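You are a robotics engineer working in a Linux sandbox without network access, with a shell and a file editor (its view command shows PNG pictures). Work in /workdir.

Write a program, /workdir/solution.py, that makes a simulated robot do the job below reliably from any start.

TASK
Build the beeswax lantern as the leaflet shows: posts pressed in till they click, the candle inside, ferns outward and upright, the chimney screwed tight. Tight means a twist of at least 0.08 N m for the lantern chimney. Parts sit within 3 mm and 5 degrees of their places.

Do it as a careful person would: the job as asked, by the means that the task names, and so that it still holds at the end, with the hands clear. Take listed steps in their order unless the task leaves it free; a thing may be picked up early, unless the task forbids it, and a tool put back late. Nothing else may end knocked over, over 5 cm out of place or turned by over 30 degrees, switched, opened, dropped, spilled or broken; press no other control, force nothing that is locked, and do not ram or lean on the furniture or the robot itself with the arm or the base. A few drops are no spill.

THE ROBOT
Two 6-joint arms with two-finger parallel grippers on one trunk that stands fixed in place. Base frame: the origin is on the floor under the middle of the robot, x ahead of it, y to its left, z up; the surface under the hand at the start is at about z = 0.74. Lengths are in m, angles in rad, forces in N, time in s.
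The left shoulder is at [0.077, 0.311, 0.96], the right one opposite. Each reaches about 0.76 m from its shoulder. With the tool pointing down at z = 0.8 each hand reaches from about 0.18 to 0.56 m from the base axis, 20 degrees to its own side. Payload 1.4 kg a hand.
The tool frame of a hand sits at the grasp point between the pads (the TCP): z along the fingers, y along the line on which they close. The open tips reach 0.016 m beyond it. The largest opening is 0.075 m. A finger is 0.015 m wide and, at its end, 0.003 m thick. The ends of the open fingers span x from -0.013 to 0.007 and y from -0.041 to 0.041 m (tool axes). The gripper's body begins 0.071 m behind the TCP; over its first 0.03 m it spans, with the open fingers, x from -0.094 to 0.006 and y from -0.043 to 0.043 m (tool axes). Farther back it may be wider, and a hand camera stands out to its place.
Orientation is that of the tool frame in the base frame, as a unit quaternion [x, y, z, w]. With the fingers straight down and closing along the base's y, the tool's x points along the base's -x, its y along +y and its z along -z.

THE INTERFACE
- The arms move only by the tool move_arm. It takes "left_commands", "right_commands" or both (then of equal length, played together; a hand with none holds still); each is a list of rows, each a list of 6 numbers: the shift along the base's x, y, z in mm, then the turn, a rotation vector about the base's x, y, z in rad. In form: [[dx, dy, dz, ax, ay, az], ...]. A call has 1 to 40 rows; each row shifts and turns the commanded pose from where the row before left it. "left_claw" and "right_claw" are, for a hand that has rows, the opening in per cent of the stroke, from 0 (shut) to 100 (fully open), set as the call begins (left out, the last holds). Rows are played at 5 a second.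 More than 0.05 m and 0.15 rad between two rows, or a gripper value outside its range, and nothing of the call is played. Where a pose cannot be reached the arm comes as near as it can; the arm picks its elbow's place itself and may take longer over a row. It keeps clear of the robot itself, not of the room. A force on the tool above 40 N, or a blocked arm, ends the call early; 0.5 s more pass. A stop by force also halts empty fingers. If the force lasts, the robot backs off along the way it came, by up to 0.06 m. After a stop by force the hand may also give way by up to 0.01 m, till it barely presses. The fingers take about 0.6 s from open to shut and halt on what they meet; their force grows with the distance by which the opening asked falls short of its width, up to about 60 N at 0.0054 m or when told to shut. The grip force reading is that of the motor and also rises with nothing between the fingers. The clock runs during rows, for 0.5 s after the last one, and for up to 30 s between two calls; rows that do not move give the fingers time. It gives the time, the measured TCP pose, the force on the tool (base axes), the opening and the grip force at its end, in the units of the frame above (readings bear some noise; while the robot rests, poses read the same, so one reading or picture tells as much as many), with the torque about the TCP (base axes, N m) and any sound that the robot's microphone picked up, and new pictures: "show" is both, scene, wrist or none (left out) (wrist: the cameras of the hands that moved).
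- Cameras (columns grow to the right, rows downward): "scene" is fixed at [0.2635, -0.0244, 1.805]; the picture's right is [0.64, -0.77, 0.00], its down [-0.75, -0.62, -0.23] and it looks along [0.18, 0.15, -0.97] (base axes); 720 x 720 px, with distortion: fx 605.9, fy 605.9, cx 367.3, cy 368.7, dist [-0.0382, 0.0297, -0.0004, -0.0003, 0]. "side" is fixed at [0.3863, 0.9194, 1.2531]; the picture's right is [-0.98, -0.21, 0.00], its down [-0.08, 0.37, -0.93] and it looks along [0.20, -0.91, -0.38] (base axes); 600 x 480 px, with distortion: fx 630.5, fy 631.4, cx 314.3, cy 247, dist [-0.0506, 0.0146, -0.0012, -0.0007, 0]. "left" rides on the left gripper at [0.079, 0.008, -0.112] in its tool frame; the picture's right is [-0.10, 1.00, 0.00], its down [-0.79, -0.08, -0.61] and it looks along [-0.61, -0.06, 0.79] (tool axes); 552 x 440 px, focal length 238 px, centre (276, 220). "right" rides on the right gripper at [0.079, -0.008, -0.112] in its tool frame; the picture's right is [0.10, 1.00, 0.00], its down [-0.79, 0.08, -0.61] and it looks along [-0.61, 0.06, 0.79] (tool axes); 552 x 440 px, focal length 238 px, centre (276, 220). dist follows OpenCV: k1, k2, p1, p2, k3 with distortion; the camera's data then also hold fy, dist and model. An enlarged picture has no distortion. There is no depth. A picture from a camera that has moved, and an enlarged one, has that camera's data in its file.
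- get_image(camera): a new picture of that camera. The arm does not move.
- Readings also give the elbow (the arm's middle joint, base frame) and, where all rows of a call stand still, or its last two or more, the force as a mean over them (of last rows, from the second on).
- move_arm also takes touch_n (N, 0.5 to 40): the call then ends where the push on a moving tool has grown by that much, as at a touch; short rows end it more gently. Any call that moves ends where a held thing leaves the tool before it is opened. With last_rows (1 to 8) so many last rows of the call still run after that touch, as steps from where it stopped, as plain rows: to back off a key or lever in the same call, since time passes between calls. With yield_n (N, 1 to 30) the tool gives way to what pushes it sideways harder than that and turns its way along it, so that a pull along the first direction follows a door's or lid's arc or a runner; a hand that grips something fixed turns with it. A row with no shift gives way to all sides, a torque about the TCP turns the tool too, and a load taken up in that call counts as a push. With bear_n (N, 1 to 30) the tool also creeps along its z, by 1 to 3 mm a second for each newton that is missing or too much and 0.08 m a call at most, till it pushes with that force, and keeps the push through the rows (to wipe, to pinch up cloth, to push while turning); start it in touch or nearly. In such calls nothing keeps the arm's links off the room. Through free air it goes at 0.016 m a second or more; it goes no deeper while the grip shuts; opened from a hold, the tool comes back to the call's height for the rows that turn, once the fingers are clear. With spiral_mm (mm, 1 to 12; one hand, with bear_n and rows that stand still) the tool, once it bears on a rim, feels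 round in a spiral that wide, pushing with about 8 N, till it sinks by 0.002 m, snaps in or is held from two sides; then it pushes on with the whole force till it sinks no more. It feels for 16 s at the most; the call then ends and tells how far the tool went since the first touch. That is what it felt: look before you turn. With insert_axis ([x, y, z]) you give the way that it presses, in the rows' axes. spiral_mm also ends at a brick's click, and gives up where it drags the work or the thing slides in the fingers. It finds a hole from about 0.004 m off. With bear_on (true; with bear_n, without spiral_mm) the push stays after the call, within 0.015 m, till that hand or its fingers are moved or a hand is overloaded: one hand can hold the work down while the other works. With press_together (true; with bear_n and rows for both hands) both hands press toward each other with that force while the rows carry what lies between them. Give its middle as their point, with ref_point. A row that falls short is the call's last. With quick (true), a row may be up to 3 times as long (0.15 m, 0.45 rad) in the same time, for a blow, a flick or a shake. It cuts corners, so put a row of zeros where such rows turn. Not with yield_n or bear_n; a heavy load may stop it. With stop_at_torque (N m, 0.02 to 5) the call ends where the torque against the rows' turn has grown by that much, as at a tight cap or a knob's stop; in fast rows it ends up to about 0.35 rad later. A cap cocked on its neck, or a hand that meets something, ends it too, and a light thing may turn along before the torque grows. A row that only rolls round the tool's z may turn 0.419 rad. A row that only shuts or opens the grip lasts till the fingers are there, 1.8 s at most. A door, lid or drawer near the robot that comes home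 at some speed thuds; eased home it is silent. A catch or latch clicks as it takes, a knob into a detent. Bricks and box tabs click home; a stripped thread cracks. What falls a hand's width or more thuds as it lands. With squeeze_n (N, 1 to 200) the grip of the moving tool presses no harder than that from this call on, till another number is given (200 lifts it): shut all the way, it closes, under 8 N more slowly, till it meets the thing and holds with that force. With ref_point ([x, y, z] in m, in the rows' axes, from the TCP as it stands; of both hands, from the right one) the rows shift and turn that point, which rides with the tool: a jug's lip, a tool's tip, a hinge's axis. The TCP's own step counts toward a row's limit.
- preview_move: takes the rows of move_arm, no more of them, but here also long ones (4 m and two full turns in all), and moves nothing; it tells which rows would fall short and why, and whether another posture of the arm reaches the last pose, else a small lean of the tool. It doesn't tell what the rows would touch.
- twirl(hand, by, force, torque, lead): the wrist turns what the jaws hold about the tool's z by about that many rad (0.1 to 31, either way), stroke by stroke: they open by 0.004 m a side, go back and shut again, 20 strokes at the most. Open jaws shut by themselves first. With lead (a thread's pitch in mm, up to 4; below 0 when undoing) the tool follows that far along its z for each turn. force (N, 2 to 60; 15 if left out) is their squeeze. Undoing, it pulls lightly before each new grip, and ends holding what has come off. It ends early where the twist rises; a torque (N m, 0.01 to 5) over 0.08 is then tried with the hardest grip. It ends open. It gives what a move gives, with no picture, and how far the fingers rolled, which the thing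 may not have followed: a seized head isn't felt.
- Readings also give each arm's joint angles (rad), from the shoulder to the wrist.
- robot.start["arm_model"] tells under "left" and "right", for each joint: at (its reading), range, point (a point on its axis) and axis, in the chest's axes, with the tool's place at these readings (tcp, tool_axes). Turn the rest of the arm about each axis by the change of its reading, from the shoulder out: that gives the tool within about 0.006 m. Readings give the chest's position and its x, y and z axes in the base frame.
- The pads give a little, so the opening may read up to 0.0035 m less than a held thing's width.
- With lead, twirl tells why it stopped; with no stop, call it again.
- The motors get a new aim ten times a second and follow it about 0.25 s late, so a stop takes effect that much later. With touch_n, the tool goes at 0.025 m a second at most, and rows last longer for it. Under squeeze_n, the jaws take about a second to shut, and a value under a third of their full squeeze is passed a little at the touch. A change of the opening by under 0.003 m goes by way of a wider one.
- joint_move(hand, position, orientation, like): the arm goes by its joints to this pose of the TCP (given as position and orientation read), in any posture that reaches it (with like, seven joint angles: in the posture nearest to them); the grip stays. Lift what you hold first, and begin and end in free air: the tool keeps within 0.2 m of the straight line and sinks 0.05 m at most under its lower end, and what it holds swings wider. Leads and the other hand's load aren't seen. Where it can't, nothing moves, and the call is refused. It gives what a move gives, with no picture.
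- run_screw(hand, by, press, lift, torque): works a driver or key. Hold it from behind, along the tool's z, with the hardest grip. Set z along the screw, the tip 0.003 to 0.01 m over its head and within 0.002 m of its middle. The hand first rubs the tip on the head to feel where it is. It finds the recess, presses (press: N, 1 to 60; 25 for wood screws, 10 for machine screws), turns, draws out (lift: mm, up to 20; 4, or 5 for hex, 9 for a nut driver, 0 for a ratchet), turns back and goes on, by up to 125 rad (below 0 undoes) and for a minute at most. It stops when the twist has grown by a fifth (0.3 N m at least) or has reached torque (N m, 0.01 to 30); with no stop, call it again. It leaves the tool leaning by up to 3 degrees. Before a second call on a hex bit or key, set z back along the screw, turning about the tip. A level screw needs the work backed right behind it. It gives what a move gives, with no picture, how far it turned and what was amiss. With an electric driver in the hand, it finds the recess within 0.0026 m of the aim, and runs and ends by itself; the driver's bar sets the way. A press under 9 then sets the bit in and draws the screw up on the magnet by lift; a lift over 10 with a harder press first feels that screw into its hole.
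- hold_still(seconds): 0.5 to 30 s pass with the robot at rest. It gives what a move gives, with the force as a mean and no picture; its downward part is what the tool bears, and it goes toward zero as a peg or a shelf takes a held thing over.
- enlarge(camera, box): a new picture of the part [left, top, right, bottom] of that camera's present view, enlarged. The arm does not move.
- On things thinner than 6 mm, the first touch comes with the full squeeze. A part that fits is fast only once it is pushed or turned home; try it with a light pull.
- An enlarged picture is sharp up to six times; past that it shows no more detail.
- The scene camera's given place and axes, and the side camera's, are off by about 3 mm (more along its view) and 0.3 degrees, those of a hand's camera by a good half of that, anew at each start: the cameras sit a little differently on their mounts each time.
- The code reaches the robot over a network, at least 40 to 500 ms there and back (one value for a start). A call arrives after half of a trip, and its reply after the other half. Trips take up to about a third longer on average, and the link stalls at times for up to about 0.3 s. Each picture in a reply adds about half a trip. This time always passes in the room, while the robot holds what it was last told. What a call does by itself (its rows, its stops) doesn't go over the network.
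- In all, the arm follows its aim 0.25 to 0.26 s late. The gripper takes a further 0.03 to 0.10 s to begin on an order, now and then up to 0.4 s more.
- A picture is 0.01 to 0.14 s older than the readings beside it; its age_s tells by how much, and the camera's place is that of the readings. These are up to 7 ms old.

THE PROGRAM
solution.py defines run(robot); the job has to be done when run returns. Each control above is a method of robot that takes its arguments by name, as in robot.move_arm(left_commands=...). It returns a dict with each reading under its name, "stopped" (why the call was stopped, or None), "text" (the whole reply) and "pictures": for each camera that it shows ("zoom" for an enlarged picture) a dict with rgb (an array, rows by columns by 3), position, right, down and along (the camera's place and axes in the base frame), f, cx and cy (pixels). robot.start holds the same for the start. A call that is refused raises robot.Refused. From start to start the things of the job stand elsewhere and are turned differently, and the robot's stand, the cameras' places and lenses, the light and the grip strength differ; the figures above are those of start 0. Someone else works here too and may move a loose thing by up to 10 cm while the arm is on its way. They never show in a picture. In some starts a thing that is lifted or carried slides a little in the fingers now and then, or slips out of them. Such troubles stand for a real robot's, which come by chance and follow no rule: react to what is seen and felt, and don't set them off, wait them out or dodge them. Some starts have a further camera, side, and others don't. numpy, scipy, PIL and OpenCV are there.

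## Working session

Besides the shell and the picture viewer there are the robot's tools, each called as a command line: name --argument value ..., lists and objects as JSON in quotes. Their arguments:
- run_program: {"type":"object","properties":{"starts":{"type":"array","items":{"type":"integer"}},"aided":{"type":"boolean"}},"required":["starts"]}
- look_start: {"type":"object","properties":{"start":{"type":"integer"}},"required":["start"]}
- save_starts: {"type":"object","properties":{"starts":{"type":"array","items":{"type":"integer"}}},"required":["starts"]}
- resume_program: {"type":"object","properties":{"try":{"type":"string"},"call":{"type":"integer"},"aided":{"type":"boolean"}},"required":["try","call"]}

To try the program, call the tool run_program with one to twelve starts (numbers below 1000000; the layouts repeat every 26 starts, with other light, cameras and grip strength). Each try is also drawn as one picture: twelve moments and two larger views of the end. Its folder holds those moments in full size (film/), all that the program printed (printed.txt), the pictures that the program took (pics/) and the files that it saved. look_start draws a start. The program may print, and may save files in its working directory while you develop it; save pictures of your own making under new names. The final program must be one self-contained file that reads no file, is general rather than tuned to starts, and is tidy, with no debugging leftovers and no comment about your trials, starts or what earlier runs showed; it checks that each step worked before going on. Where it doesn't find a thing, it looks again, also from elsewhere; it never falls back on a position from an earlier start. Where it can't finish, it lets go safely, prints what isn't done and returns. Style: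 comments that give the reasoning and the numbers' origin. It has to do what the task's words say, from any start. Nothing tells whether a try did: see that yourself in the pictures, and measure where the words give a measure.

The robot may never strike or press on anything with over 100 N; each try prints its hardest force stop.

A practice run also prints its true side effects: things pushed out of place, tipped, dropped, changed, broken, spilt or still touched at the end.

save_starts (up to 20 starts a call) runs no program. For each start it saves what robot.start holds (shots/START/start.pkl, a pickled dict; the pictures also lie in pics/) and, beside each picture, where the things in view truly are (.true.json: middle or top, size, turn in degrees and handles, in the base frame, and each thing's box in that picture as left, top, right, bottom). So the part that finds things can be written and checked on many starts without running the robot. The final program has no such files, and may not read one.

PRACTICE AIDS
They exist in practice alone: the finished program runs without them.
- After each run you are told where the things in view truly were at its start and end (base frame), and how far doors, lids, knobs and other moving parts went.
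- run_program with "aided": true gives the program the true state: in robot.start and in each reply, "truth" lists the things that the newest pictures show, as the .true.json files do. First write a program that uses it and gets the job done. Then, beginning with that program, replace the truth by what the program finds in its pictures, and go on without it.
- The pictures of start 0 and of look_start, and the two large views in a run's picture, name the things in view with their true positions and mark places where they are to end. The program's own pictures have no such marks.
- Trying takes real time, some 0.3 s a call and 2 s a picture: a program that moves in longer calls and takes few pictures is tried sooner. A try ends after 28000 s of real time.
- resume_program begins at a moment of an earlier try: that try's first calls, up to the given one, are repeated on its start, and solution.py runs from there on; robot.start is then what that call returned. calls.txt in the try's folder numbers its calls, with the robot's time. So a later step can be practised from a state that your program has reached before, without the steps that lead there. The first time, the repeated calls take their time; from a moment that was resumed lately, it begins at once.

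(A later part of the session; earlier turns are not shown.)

```bash
cd /workdir && ls && cat e37.py && cat traced.py && cat build.sh && wc -l src/*.py
```

```text
__pycache__
aid.py
build.sh
dev.py
dims.py
e35.py
e37.py
ed.py
exp.py
jl.py
k0.py
kin.py
lib.py
old
peek.sh
pics
runs
s2.py
seg.sh
shots
solution.py
src
start0
sumry.py
sumry.txt
t1.py
t10.py
t11.py
t12.py
t13.py
t14.py
t15.py
t16.py
t17.py
t18.py
t19.py
t2.py
t20.py
t21.py
t22.py
t23.py
t24.py
t25.py
t26.py
t27.py
t28.py
t29.py
t3.py
t30.py
t31.py
t32.py
t33.py
t34.py
t35.py
t36.py
t37.py
t38.py
t39.py
t4.py
t40.py
t41.py
t42.py
t43.py
t44.py
t45.py
t46.py
t47.py
t48.py
t49.py
t5.py
t6.py
t7.py
t8.py
t9.py
traced.py
v
import sys; sys.path.insert(0,'/workdir')
from aid import *
OPT['draw']=False
trace()
def setup(j):
    def chim():
        c,=j.all('chimney'); j.set_aside(c,GRIPS['chimney'])
    def again():
        j.survey(); c,=j.all('chimney'); j.inspect(j.nearest_hand(c),c)
    j.steps=lambda:[j.look_round,chim,again]
def run(robot): devrun(robot,setup=setup)
import sys; sys.path.insert(0,'/workdir')
from aid import *
OPT['draw']=False
trace()
def run(robot): devrun(robot)
#!/bin/bash
# build.sh [target]: joins src/*.py into one file
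cat src/*.py | python3 -c "
import sys,re
s=sys.stdin.read()
s=re.sub(r'\n{4,}','\n\n\n',s).rstrip()+'\n'
open('${1:-solution.py}','w').write(s)"
python3 -m py_compile ${1:-solution.py} && wc ${1:-solution.py}
    13 src/00_head.py
   172 src/10_geometry.py
   127 src/20_shapes.py
   181 src/25_parts.py
   326 src/30_vision.py
   151 src/35_survey.py
   275 src/40_hand.py
   122 src/50_paths.py
   593 src/70_work.py
   390 src/80_job.py
  2350 total
```

```bash
cd /workdir && cat aid.py lib.py && cat seg.sh
```

```text
"""Development only: world from the truth, logging, drawing of fits, checkpoints."""
import sys; sys.path.insert(0,'/workdir')
from lib import *
import lib,re,functools,traceback,s2
CWD=os.getcwd()
def start_number():
    return int(re.search(r'start(\d+)',CWD).group(1))
def truth_now():
    os.chdir('/workdir'); T=s2.truth(start_number()%26); os.chdir(CWD); return T
def world_from_truth(bench,T):
    d=dict(truth_poses(T)); th=bench.things
    for n in ('base','post holder','pane holder','roof','candle','chimney'):
        if n in d: th.append(Body(n,d[n]))
    for k in range(4):
        th.append(Body('post',shift((k-1.5)*0.048,0,0.008),bench.all('post holder')[0]))
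        th.append(Body('pane',shift(0,(k-1.5)*0.04,0.006),bench.all('pane holder')[0]))
def extra(r): return [l for l in r['text'].split('\n') if not any(l.startswith(k) for k in('left_','right_','chest','t:','stops so far','left joints','right joints'))]
def rep(h,tag=''):
    print('  '*DEPTH[0]+'#%d'%h.robot.n,h.name[0],tag,(h.T[:3,3]*1000).round(1),'lag',((h.q-h.aim())*1000).round().astype(int),'F',h.force,'w',h.opening,h.reply[h.name+'_grip_force'],extra(h.reply) or '',flush=True)
COUNT=[0]; DEPTH=[0]; OPT=dict(draw=True,dump=True,mute=0)
def _hand_state(s): return {k:v for k,v in s.__dict__.items() if k not in('robot','reply')}
Hand.__getstate__=_hand_state
def _view_state(s): return dict(s.__dict__,maps={},image=s.image.round().clip(0,255).astype(np.uint8))
def _view_set(s,d): s.__dict__.update(d,image=d['image'].astype(np.float32))
View.__getstate__=_view_state; View.__setstate__=_view_set
def draw(fit,tag='',scale=1.6):
    COUNT[0]+=1
    if OPT['draw']: sheet([overlay(v,fit,scale) for v in fit.views],'fit%03d.jpg'%COUNT[0],2)
    if OPT['dump']: pickle.dump(fit,open('fit%03d.pkl'%COUNT[0],'wb'))
    kinds={}
    for b in fit.bodies: kinds.setdefault(b.kind,[]).append(b)
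    print('  '*DEPTH[0]+'fit',COUNT[0],tag,' '.join('%s %.2f/%d'%(k,*fit.support(v)) for k,v in kinds.items()),'|',' '.join('%s %s'%(getattr(f,'kind','f'),(fit.change(f)*1000).round(1).tolist()) for f in fit.frames if abs(fit.change(f)).max()>0.0003),flush=True)
def off(a,b): return (step_of(inverse(b)@a)*1000).round(1)
INFIT=[0]
def _wrapfit(name):
    f=getattr(Fit,name)
    @functools.wraps(f)
    def g(s,*a,**k):
        INFIT[0]+=1
        try: r=f(s,*a,**k)
        finally: INFIT[0]-=1
        if not INFIT[0] and TRACE[0] and not OPT['mute']: draw(s,name)
        return r
    setattr(Fit,name,g)
TRACE=[False]
def _short(a):
    if isinstance(a,Hand): return a.name
    if isinstance(a,Body): return a.kind
    if isinstance(a,Grip): return 'grip(tilt %.0f)'%(np.degrees(np.arctan2(a.tool[2,0]*-1,-a.tool[2,2])))
    if isinstance(a,(float,int,str,bool)): return str(round(a,4) if isinstance(a,float) else a)
    if isinstance(a,np.ndarray) and a.shape==(4,4): return str((a[:3,3]*1000).round().astype(int))
    if isinstance(a,tuple): return '('+','.join(map(_short,a))+')'
    return '.'
def _wrapstep(cls,name):
    f=getattr(cls,name)
    @functools.wraps(f)
    def g(s,*a,**k):
        print('  '*DEPTH[0]+'> %s(%s) #%d'%(name,','.join(map(_short,a)),s.robot.n),flush=True); DEPTH[0]+=1
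        try:
            r=f(s,*a,**k)
            if r is not None: print('  '*DEPTH[0]+'=',_short(r))
            if name in('press','sight') and a[0].held: print('  '*DEPTH[0]+'off',off(a[0].held.world(),a[1].world()))
            return r
        except Trouble as e:
            print('  '*DEPTH[0]+'!! TROUBLE',e,flush=True); raise
        finally: DEPTH[0]-=1
    setattr(cls,name,g)
def trace():
    TRACE[0]=True; sys.stdout=open('out.txt','w')
    _wrapfit('refine'); _wrapfit('locate')
    quiet={'other','all','family','screens','obstacles','strain','above','seats','park','apart_from','limbs','skin','nearest_hand','overviews','unmounted','vacant','steps','free_spots','choose','lower','pairing','site','hold_for','best_goal'}|set(getattr(lib,'QUIET',()))
    for cls in Job.__mro__[:-1]:
        for name,f in list(cls.__dict__.items()):
            if callable(f) and not name.startswith('_') and name not in quiet: _wrapstep(cls,name)
    ff=Job.find_ferns
    def f2(s):
        ff(s); print('FERNS',[round(yaw_of(p.T)/DEG) for p in s.all('pane')],flush=True)
    f2.__name__='find_ferns'; Job.find_ferns=f2
    find=Chart.find; match=Chart.match
    def fi(s,t,*a):
        OPT['mute']+=1; r=find(s,t,*a); OPT['mute']-=1; print('  '*DEPTH[0]+'FIND',t.kind,round(r,2),_short(t.T),round(yaw_of(t.T)/DEG),flush=True); return r
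    def ma(s,t,*a):
        OPT['mute']+=1; r=match(s,t,*a); OPT['mute']-=1
        if not OPT['mute'] and r[0]: print('  '*DEPTH[0]+'MATCH',t.kind,round(r[0],2),_short(t.T),round(yaw_of(t.T)/DEG),flush=True)
        return r
    Chart.find=fi; Chart.match=ma
    play=Hand.play; steer=Hand.steer; ins=[0]
    def p(s,*a,**k):
        r=play(s,*a,**k)
        if not ins[0] or extra(s.reply): rep(s,'claw %.3f'%k['claw'] if k.get('claw') is not None else '')
        return r
    def st(s,frame,goal,*a,**k):
        n=s.robot.n; ins[0]+=1
        try: r=steer(s,frame,goal,*a,**k)
        finally: ins[0]-=1
        if s.robot.n>n: print('  '*DEPTH[0]+'steer',r,s.robot.n-n,off(frame.world(),goal))
        return r
    Hand.play=p; Hand.steer=st
def checkpoint(job,name):
    h=job.hands[0]; h.wait(1)
    pickle.dump({k:v for k,v in job.__dict__.items() if k!='robot'},open('state_%s.pkl'%name,'wb')); print('CHECKPOINT',name,job.robot.n,time.strftime('%H:%M:%S'),flush=True)
def restore(robot,path):
    job=Job.__new__(Job); job.__dict__.update(pickle.load(open('/workdir/runs/'+path,'rb'))); job.robot=robot; job.__dict__.setdefault('lookout',None)
    for h in job.hands:
        h.robot=robot; h.note(robot.start); h.__dict__.setdefault('misplaced',[]); h.regain_command()
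    if not job.all('trunk'): job.things.append(Body('trunk',np.eye(4)))
    for t in job.things:
        if t.kind in SHAPES: t.shape=SHAPES[t.kind]
    return job
def devrun(robot,state=None,only=None,setup=None):
    r=Log(robot)
    j=restore(r,state) if state else Job(r)
    if setup: setup(j)
    try:
        for k,step in enumerate(j.steps()):
            if only and k not in only: continue
            if k<getattr(j,'at',0): continue
            j.at=k
            if k: checkpoint(j,str(k))
            j.attempt(step)
        print('ALL DONE'); print('ALL DONE',r.n,file=sys.__stdout__)
    except Trouble as t: print('GAVE UP',t); print('GAVE UP',step.__name__,t,file=sys.__stdout__)
    except Exception: traceback.print_exc(file=sys.stdout); sys.stdout.flush(); raise
    j.clear_hands()
    sys.stdout.flush()
def show(run,*numbers,scale=1.3,out='/workdir/v/f.jpg',cols=2):
    ims=[]
    for n in numbers:
        fit=pickle.load(open('/workdir/runs/%s/fit%03d.pkl'%(run,n),'rb')); ims+=[overlay(v,fit,scale) for v in fit.views]
    sheet(ims,out,cols)
"""Loads the parts of the program into one namespace, with drawing aids."""
import glob as _g
for _f in sorted(_g.glob('/workdir/src/*.py')): exec(compile(open(_f).read(),_f,'exec'))
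from dev import Log,load,pic,sheet
import os,json,pickle,time
def overlay(view,sets,scale=2,crop=None):
    sets=getattr(sets,'sets',sets)
    im=cv2.resize(view.image.clip(0,255).astype(np.uint8)[:,:,::-1],None,fx=scale,fy=scale,interpolation=cv2.INTER_CUBIC)
    im=(255*(im/255.)**0.7).astype(np.uint8)
    for e in sets:
        if e.view is not view: continue
        e.place()
        ok=(abs(e.misses())<np.maximum(0.8,0.0004*view.f/e.depth))&(e.strength>0.3) if len(e.found)==len(e.pixels) else np.zeros(len(e.pixels),bool)
        for p,n,o in zip(e.pixels,e.normals,ok):
            t=np.array([n[1],-n[0]])*2.5; c=p*scale-0.5
            cv2.line(im,tuple(((c-t)*16).astype(int)),tuple(((c+t)*16).astype(int)),(0,255,0) if o else (255,0,255),1,cv2.LINE_AA,4)
    if crop is not None: im=im[int(crop[1]*scale):int(crop[3]*scale),int(crop[0]*scale):int(crop[2]*scale)]
    return im
def runpics(run):
    """log entries with their pictures attached"""
    L=load(run); files=sorted(_g.glob(run+'/pics/*.png'),key=lambda f:int(os.path.basename(f).split('_')[0]))
    groups={}
    for f in files: groups.setdefault(int(os.path.basename(f).split('_')[0]),[]).append(f)
    keys=sorted(groups); k=0
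    for e in L:
        if e[3]['pictures']:
            for f in groups[keys[k]]:
                c=os.path.basename(f)[:-4].split('_')[1]
                if c in e[3]['pictures']: e[3]['pictures'][c]['file']=f
            k+=1
    return L
def getpic(p):
    p=dict(p); p['rgb']=cv2.imread(p['file'])[:,:,::-1].copy(); return p
NAMES={'lantern base':'base','lantern post':'post','beeswax pane':'pane','lantern roof':'roof','votive candle':'candle','lantern chimney':'chimney','post holder':'post holder','pane holder':'pane holder'}
def truth_poses(T):
    return [(NAMES[x['name']],standing(x['centre'][0],x['centre'][1],x['yaw']*DEG,x['foot_top_z'][0])) for x in T if x['name'] in NAMES]
#!/bin/bash
# seg.sh RUN PATTERN BEFORE [nth] [width] [after]: the lines before the nth match
n=$(grep -nE "$2" runs/$1/out.txt | sed -n "${4:-1}p" | cut -d: -f1)
sed -n "$((n>$3?n-$3:1)),$((n+${6:-0}))p" runs/$1/out.txt | sed 's/^ *//; s/  */ /g; s/\[ /[/g; s/lag \[[^]]*\] //' | cut -c1-${5:-150}
```

```bash
cd /workdir && cat src/00_head.py src/80_job.py
```

```text
"""Builds the beeswax lantern."""
import contextlib
import itertools
import math

import cv2
import numpy as np
from numpy.linalg import norm
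from scipy.linalg import block_diag
from scipy.spatial import ConvexHull
from scipy.spatial.transform import Rotation


# ---------------------------------------------------------------------------
# The job
# ---------------------------------------------------------------------------
POSTS_TOP = BASE_HEIGHT - TENON + POST_TOP      # above the base's underside
CHIMNEY_HOME = POSTS_TOP + RING_TOP - 0.007     # its drum, 7 mm up, then lies on the roof's ring
THREAD = 0.004                                  # how much higher it stands before it is turned
SEATED = 0.0028                                 # the task allows 3 mm


def base_grips():
    """One fingertip stands on the floor of the candle's well, the other past the edge.

    Much tilt leaves only the tip's corner in the shallow well, which it works its way
    out of. The hand reaches as far by leaning, with the outer fingertip lower.
    """
    grips, opening = [], BASE_HALF - WELL_MOUTH + 0.014
    for tilt, lean, side, turn in itertools.product((10, 0, 17, 24, 36), (0, 8, 15), (-1, 1), turns(4)):
        tip = shift(0, side * (WELL_MOUTH - 0.006), BASE_HEIGHT - WELL_DEPTH + 0.001) @ pose(rot_x(-side * lean * DEG))
        tool = turn @ tip @ tool_at(np.zeros(3), tilt, pad=(0.002, -side * opening / 2, FINGER_TIP))
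        grips.append(Grip(tool, BASE_HALF - WELL_MOUTH + lean / 5000, opening, 0.016, 0, ((tilt - 5) / 14) ** 2 + lean / 60))
    return grips


def wall_grips():
    """On either end wall of the pane holder, 17 mm thick, with one fingertip in the empty slot behind it."""
    return [Grip(tool_at((0, end * 0.073, 0.022), tilt, heading, (-0.003, 0, 0.011)), 0.017, 0.023, 0.012, 0, tilt / 60)
            for end in (-1, 1) for tilt in (0, 15) for heading in (0, 180)]


def hook_grips():
    """The shut fingertips in the roof's ring. Rolled onto its side, the hand reaches 0.03 m farther."""
    return [Grip(turn @ tool_at((0.006, 0, 0.004), tilt, pad=(0, 0, FINGER_TIP)) @ pose(rot_z(roll * DEG)) @ shift(x=0.007),
                 0, 0, 0.015, 0, tilt / 20) for tilt in (35, 42, 48, 54) for roll in (-90, 90) for turn in turns(24)]


def post_grips():
    # At 13 degrees of tilt the push runs through the soft wrist joints and does not bend them.
    upright = [Grip(tool_at((0, 0, POST_TOP - 0.014), tilt), 2 * POST_HALF, 0.032, 0.044, 0.028, abs(tilt - 13) / 30)
               for tilt in (13, 22, 0, 32, 42, -14)]
    # One that has fallen over is taken with the fingertips, aslant, so that the hand can stand it up.
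    lying = [Grip(tool_at((0, 0, POST_TOP - 0.016), tilt, pad=(-0.003, 0, 0.012)), 2 * POST_HALF, 0.032, 0.034, 0.03, AWKWARD + tilt / 50)
             for tilt in (48, 56, 64)]
    return upright + lying


def candle_grips():
    near = [Grip(tool_at((0, 0, CANDLE_HEIGHT - 0.006), tilt, pad=(-0.003, 0, 0.008)), 2 * CANDLE_RADIUS, 0.058, 0.02, 0.02,
                 abs(tilt - 18) / 60) for tilt in (18, 10, 26, 34, -12, -28)]
    far = [Grip(tool_at((0, 0, 0.04), tilt, pad=(-0.003, 0, ahead)), 2 * CANDLE_RADIUS, 0.062, 0.018, 0.012, AWKWARD + tilt / 20)
           for tilt, ahead in ((42, 0.01), (50, 0.01), (56, 0.012), (61, 0.014), (65, 0.018), (66, 0.022))]
    return near + far


def pane_grips():
    leans = (10, -0.006), (0, -0.012), (20, 0), (-12, -0.02), (32, 0), (-25, -0.025), (45, -0.015)
    return [Grip(tool_at((along * math.cos(heading * DEG), 0, PANE_HEIGHT - 0.016), tilt, heading), PANE_THICK, 0.02, 0.038, 0.032,
                 abs(tilt - 10) / 50 + abs(along) * 10) for tilt, along in leans for heading in (0, 180)]


def roof_grips():
    """One finger goes into the ring, the other past the edge."""
    width = ROOF_HALF - RING_INNER
    grips = []
    for tilt, side in itertools.product((15, 5, 25, 35, 45, -15), (-1, 1)):
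        height = 0.002 + 0.006 * (math.cos(tilt * DEG) + abs(math.sin(tilt * DEG)))
        tool = tool_at((0, side * (RING_INNER + width / 2), height), tilt, pad=(-0.003, 0, 0.01))
        grips.append(Grip(tool, width + 0.001, width + 0.014, 0.018, 0.025, abs(tilt - 15) / 60))
    return grips


def chimney_grips():
    near = [Grip(tool_at((0, 0, 0.017), tilt, pad=(-0.003, 0, 0.01)), 2 * CHIMNEY_RADIUS, 0.066, 0.038, 0.02, abs(tilt - 10) / 60)
            for tilt in (0, 10, 20, 30, 40, -15, -28)]
    # The cap's rim is high enough for the hand to tilt farther before its camera meets the table.
    far = [Grip(tool_at((0, 0, height), tilt, pad=(-0.003, 0, ahead)), width, 0.068, 0.024, 0.012, AWKWARD + tilt / 20)
           for height, width, tilt, ahead in ((0.018, 0.052, 47, 0.01), (0.018, 0.052, 53, 0.012), (0.034, 0.05, 59, 0.011),
                                              (0.034, 0.05, 62, 0.012), (0.035, 0.05, 63, 0.016))]
    return near + far


GRIPS = {"base": base_grips(), "post": post_grips(), "candle": candle_grips(), "pane": pane_grips(),
         "roof": roof_grips(), "chimney": chimney_grips()}


class Job(Handling):
    def __init__(self, robot):
        super().__init__(robot)
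        # Till they are found, the things are thought of as standing under the robot, facing it.
        for kind in CUES:
            thing = Body(kind, standing(0, 0, -90 * DEG))
            thing.T, thing.doubt = settled(thing), surveyed(thing)
            self.things.append(thing)
        for kind, floor in (("post", 0.008), ("pane", 0.006)):
            holder, = self.all(kind + " holder")
            self.things += [Body(kind, shift(*np.multiply(PITCH[holder.kind], k)) @ shift(z=floor), holder) for k in (-1.5, -0.5, 0.5, 1.5)]
        self.base, = self.all("base")
        self.mounted = []
        self.rack_home = None

    def look_round(self):
        self.survey()
        for hand in self.hands:
            self.inspect(hand, self.base)
            self.park(hand)

    def find_ferns(self):
        """Turns each pane's axes so that its -y points out of the fern's face; the other face is plain."""
        panes = self.all("pane")
        hand = self.nearest_hand(panes[0])
        self.inspect(hand, panes[0], facing=0.6)
        for pane in panes:
            view, T = hand.view(corners_of(pane)), pane.world()
            lens = hand.camera.world()[:3, 3]
            slant = unit(lens - T[:3, 3]) @ T[:3, 1]
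            face = apply(T, list(itertools.product(np.linspace(-0.025, 0.025, 25), [np.sign(slant) * PANE_THICK / 2],
                                                   np.linspace(0.02, 0.095, 30))))
            pixels = view.project(face)[0]
            seen = view.inside(pixels) & unhidden(lens, face, self.screens(), pane)
            if seen.mean() > 0.3 and abs(slant) > 0.3:
                # The green leaves cover 4 per cent or more of such a patch.
                red = tints(view.colours(pixels[None]))[0, seen, 0]
                green = (red < np.percentile(red, 80) - 0.15).mean()
                if green > 0.04 if slant > 0 else green < 0.004:
                    pane.T = pane.T @ pose(rot_z(np.pi))

    def unmounted(self, kind):
        """The parts of a kind that are still to be mounted; one that has left its holder comes alone."""
        parts = [part for part in self.all(kind) if part not in self.mounted]
        return [part for part in parts if part.parent not in self.all(kind + " holder")] or parts

    def find_stray(self, kind):
        """Seeks a post or pane that has left the fingers: back in its slot, in its seat, or fallen over."""
        part = self.unmounted(kind)[0]
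        if part.parent:
            return
        for seat in filter(None, (part.slot, part.seat)):
            part.T, part.parent = seat.T, seat.parent
            hand = self.nearest_hand(part)
            self.park(self.other(hand))
            if self.face(hand, part, facing=0.6) and self.gauge([hand], part, seat) < 0.006:
                return
        part.attach(None)
        for view in self.overviews() if kind == "post" else ():
            if Chart(view).find_fallen(part, self.apart_from(part) + self.limbs(), self.front_edge) > FOUND + 0.1:
                with contextlib.suppress(Trouble):
                    return self.tell_ends(part)
        raise Trouble("a %s has fallen where the hands can't take it up" % kind)

    def tell_ends(self, post):
        """Looks at a lying post from close by, and puts its pin at the end where the edges match better."""
        hand, post.doubt = self.nearest_hand(post), FALLEN
        self.inspect(hand, post, facing=0.6)
        views, options = [hand.view(), hand.view(corners_of(post))], []
        for post.T in (post.T, post.T @ pose(rot_x(np.pi), (0, 0, 2 * POST_MIDDLE))):
            options.append((-Fit(views, [post], self.screens(), {post: FALLEN}).refine().support()[0], post.T))
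        post.T, post.doubt = cheapest(options)[1], FALLEN

    def vacant(self, kind, T):
        """The places that quarter turns of the base bring T to, as far as no part has taken them."""
        taken = [part.T[:2, 3] for part in self.mounted if part.kind == kind]
        return [turn @ T for turn in turns(4) if all(norm((turn @ T)[:2, 3] - p) > 0.01 for p in taken)]

    def site(self):
        """The best pose for the base, its outlines on the way there, and the small things that stand in them.

        Screwing needs the fingers straight down, which they are only within about 0.43 m
        of a shoulder. With a corner toward the hand that sets the panes, that hand turns
        by 45 degrees for each of them.
        """
        setter, poster = (self.nearest_hand(self.all(kind)[0]).name for kind in ("pane holder", "post holder"))
        small = [thing for thing in self.things if thing.kind in ("candle", "chimney", "roof")]
        fixed = Obstacles(self.apart_from(self.base, *small), table=False)
        each = [Obstacles([thing], table=False) for thing in small]
        skin, options = self.base.shape.skin(0.02), []
        xs = np.arange(max(0.29, self.front_edge + 0.09), 0.45, 0.015)
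        for x, y, skew in itertools.product(xs, np.arange(-0.21, 0.22, 0.015), (-12, 0, 12)):
            turn = wrap(bearing(setter, (x, y)) + (45 + skew) * DEG - yaw_of(self.base.T), np.pi / 2)
            cost = (((norm(shoulder(setter)[:2] - (x, y)) - 0.35) / 0.04) ** 2 + (skew / 20) ** 2
                    + max(0, (norm(shoulder(poster)[:2] - (x, y)) - 0.42) / 0.08) ** 2)
            options.append((cost, standing(x, y, yaw_of(self.base.T) + turn)))
        best = (np.inf,)
        for cost, T in sorted(options, key=lambda option: option[0]):
            if cost > best[0]:
                break
            way = [between(self.base.T, T, part) for part in np.linspace(0.2, 1, 9)]
            swept = np.vstack([apply(P, skin) for P in way])
            # The drag strays by up to 0.015 m; round the site the fingers need 0.03 m.
            room = [min(o.distances(swept).min() - 0.015, o.clearance(T, skin) - 0.03) for o in [fixed] + each]
            in_way = [thing for thing, spare in zip(small, room[1:]) if spare < 0]
            best = cheapest([best, (cost + (min(room[0], 0) / 0.004) ** 2 + 2 * len(in_way), T, way, in_way)])
        return best[1:]

    def bring_base(self):
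        """Draws the base to where both hands can work on it; it is too heavy to lift."""
        for _ in range(8):
            goal, way, in_way = self.site()
            distance, angle = gap(self.base.T, goal)
            if distance < 0.025 and angle < 10 * DEG and not in_way:
                return
            if in_way:
                self.set_aside(in_way[0], GRIPS[in_way[0].kind], [Body("base", T) for T in way])
            else:
                self.drag(self.base, GRIPS["base"], goal, force=9.0, down=2.0)
        raise Trouble("the base does not come to its site")

    def mount(self, part, seats, mouth, tolerance, forces, clear=0.028):
        """Carries a part to a seat and presses it home with growing force; a post has to click."""
        hand, seat = self.fetch(part, GRIPS[part.kind], seats, mouth + clear)
        part.seat = seat
        self.insert(hand, seat, mouth, tolerance, clear)
        for newtons in forces:
            if not hand.clicked:
                self.press(hand, seat, newtons)
        if part.kind == "post" and not hand.clicked:
            # The click may have gone unheard; a post that has not taken comes out at this pull.
            self.press(hand, seat, -5)
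        if not hand.clicked and self.above(hand, seat) > 0.003:
            raise Trouble("the %s does not go home" % part.kind)
        self.let_go(hand, hand.grip)
        if not self.is_home(hand, part, seat):
            part.attach(None)
            part.doubt = NUDGED
            raise Trouble("the %s is not in its place" % part.kind)
        self.mounted.append(part)

    def is_home(self, hand, part, seat):
        """Whether a part just let go is in its seat; where the nearest views leave doubt, the other hand has a look."""
        part.T, part.parent = seat.T, seat.parent
        if self.gauge([eye for eye in (self.lookout, hand) if eye], part, seat) < SEATED or hand.clicked:
            return True
        self.park(hand)
        self.inspect(self.other(hand), self.base)
        return self.gauge([self.other(hand)], part, seat) < SEATED

    def mount_post(self):
        self.find_stray("post")
        if not self.mounted:
            self.bring_base()       # someone may have moved it since
        post = self.unmounted("post")[0]
        near = shoulder(self.nearest_hand(post).name)
        # The farthest socket comes first, so that no post stands between the hand and its work.
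        socket = max(self.vacant("post", shift(SOCKET_AT, SOCKET_AT, BASE_HEIGHT - TENON)),
                     key=lambda T: norm((self.base.T @ T)[:3, 3] - near))
        seats = [Seat(socket @ turn, self.base) for turn in turns(4)]
        self.mount(post, seats, TENON, (0.0006, 0.0006, 0.0015, 0.012, 0.012, 0.02), (4, 7, 10, 14, 18))

    def mount_candle(self):
        seats = [Seat(turn @ shift(z=BASE_HEIGHT - WELL_DEPTH), self.base) for turn in turns(8)]
        self.mount(self.all("candle")[0], seats, WELL_DEPTH, (0.0006, 0.0006, 0.0015, 0.015, 0.015, 0.05), (3,), clear=0.08)

    def pairing(self):
        """The best pairing of panes and sides, the nearest pane first, each with the cost of its way."""
        panes, sides = self.unmounted("pane"), [Seat(T, self.base) for T in self.vacant("pane", shift(0, -SOCKET_AT, BASE_HEIGHT))]
        costs = np.array([[self.choose(pane, GRIPS["pane"], [side], PANE_HEIGHT + 0.03)[0] for side in sides] for pane in panes])
        order = min(itertools.permutations(range(len(sides)), len(panes)),
                    key=lambda order: np.square(np.minimum(costs[range(len(panes)), order], 99)).sum())
        return [(row[k], pane, sides[k]) for row, pane, k in zip(costs, panes, order)]

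    def slide_rack(self, goal):
        rack, = self.all("pane holder")
        self.drag(rack, wall_grips(), goal, force=1.5, down=0.5)

    def bring_rack(self):
        """Draws the pane holder nearer and turns its end to the hand, as little as brings all panes within reach."""
        rack, = self.all("pane holder")
        start, name, options = rack.T, self.nearest_hand(rack).name, []
        for x, y, share in itertools.product(np.arange(0, -0.17, -0.02), np.arange(-0.16, 0.17, 0.04), (0, 0.5, 1)):
            place = start[:2, 3] + (x, y)
            turn = share * wrap(bearing(name, place) - yaw_of(start) - np.pi / 2, np.pi)
            # The hand takes a pane with its wrist in the pane's plane; that is easy only up to here.
            if norm(place - shoulder(name)[:2]) < 0.47 and place[0] > self.front_edge + 0.11:
                options.append((10 * math.hypot(x, y) + abs(turn), standing(*place, yaw_of(start) + turn)))
        goal = self.best_goal(rack, wall_grips(), options, lambda: max(pair[0] for pair in self.pairing()))
        if self.rack_home is None:
            self.rack_home = start
        self.slide_rack(goal)

    def return_rack(self):
        rack, = self.all("pane holder")
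        for _ in range(4):
            if self.rack_home is None or max(np.divide(gap(rack.T, self.rack_home), (0.025, 15 * DEG))) < 1:
                return
            self.slide_rack(self.rack_home)
        raise Trouble("the pane holder does not go back to its place")

    def mount_pane(self):
        self.find_stray("pane")
        cost, pane, side = self.pairing()[0]
        if cost > AWKWARD:
            self.bring_rack()
            cost, pane, side = self.pairing()[0]
        self.mount(pane, [side], POSTS_TOP - BASE_HEIGHT, (0.0006, 0.0004, 0.0012, 0.025, 0.014, 0.006), (3,))

    def mount_roof(self):
        seats = [Seat(turn @ shift(z=POSTS_TOP), self.base) for turn in turns(4)]
        roof, = self.all("roof")

        def effort():
            return self.choose(roof, GRIPS["roof"], seats, 0.04)[0]

        for _ in range(3):
            if roof.parent is None and effort() > AWKWARD:
                ahead = bearing(self.nearest_hand(roof).name, roof.T[:3, 3])
                goals = [(way * 10 + abs(aside), shift(*rot_z(ahead + aside) @ (-way, 0, 0)) @ roof.T)
                         for way in (0.045, 0.06, 0.08, 0.1, 0.13) for aside in np.linspace(-1.3, 1.3, 27)]
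                self.drag(roof, hook_grips(), self.best_goal(roof, hook_grips(), goals, effort), force=2.5, down=1.5)
        self.mount(roof, seats, PIN_TOP - POST_TOP, (0.0008, 0.0008, 0.0012, 0.015, 0.015, 0.01), (3, 6))

    def mount_chimney(self):
        seats = [Seat(turn @ shift(z=CHIMNEY_HOME + THREAD), self.base) for turn in turns(12)]
        self.mount(self.all("chimney")[0], seats, 0.003, (0.0006, 0.0006, 0.0012, 0.012, 0.012, 0.05), (2,))

    def screw(self):
        """Turns the chimney clockwise, stroke by stroke, till it is tight."""
        chimney, = self.all("chimney")
        hand, grip = self.nearest_hand(self.base), GRIPS["chimney"][0]
        ahead = bearing(hand.name, self.base.T[:3, 3])

        def grasp(angle):
            return standing(*self.base.T[:2, 3], ahead + angle, chimney.world()[2, 3]) @ grip.tool

        chimney.T = inverse(self.base.T) @ grasp(0) @ inverse(grip.tool)
        self.reach_for(hand, chimney, grip)
        angle, tight = 0.0, False
        for _ in range(12):
            hand.follow([hand.joints_for(grasp(a))[0] for a in np.linspace(angle, 0.9, 14)])
            hand.steer(hand, grasp(0.9), (0.0007, 0.0007, 0.001, 0.01, 0.01, 0.05))
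            # With this squeeze the pads slip at about 0.4 N m, before the lantern turns on the table.
            self.pinch(hand, chimney, grip, squeeze=10)
            angle, twist = 0.9, 0.0
            while angle > -0.9 and not tight:
                step = 0.2 if twist < 0.11 else 0.03
                hand.follow([hand.yielding(hand.joints_for(grasp(a))[0], DOWN * 1.5, hand.T[:3, 3])
                             for a in np.linspace(angle, angle - step, 4)[1:]])
                angle, twist = angle - step, hand.reply[hand.name + "_torque"][2]
                # The joints' friction adds up to 0.1 N m to the reading.
                tight = twist > 0.27
            self.let_go(hand, grip, rise=tight)
            if tight:
                break
        if not (tight and self.is_home(hand, chimney, Seat(shift(z=CHIMNEY_HOME), self.base))):
            raise Trouble("the chimney is not tight")

    def attempt(self, step):
        """Does a step; after any trouble it draws back, looks at the whole table and tries anew."""
        for failures in range(6):
            self.berth = BERTH + 0.01 * failures
            try:
                if failures:
                    for hand in self.hands:
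                        self.withdraw(hand)
                    self.survey()
                for hand in self.hands:
                    if hand.held and failures == 2:
                        self.put_down(hand)     # a new grip may do better
                return step()
            except Trouble as trouble:
                last = trouble
        raise last

    def steps(self):
        return ([self.look_round, self.find_ferns, self.bring_base] + [self.mount_post] * 4 + [self.mount_candle] + [self.mount_pane] * 4
                + [self.return_rack, self.mount_roof, self.mount_chimney, self.screw])

    def clear_hands(self):
        """Sets down what a hand still holds and takes both hands away."""
        for hand in self.hands:
            with contextlib.suppress(Trouble):
                self.withdraw(hand)
                if hand.held:
                    self.put_down(hand)
        for hand in self.hands:
            with contextlib.suppress(Trouble):
                self.park(hand)
                if hand.held:
                    self.lower(hand, Seat(standing(*hand.held.world()[:2, 3], yaw_of(hand.held.world())), None), 0, 0.006)
                    self.let_go(hand, hand.grip)


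def run(robot):
    job = Job(robot)
    steps = job.steps()
    try:
        while steps:
            job.attempt(steps[0])
            steps.pop(0)
        print("The lantern is built.")
    except Trouble as trouble:
        print("Not done:", ", ".join(step.__name__.replace("_", " ") for step in steps), "-", trouble)
    job.clear_hands()
```

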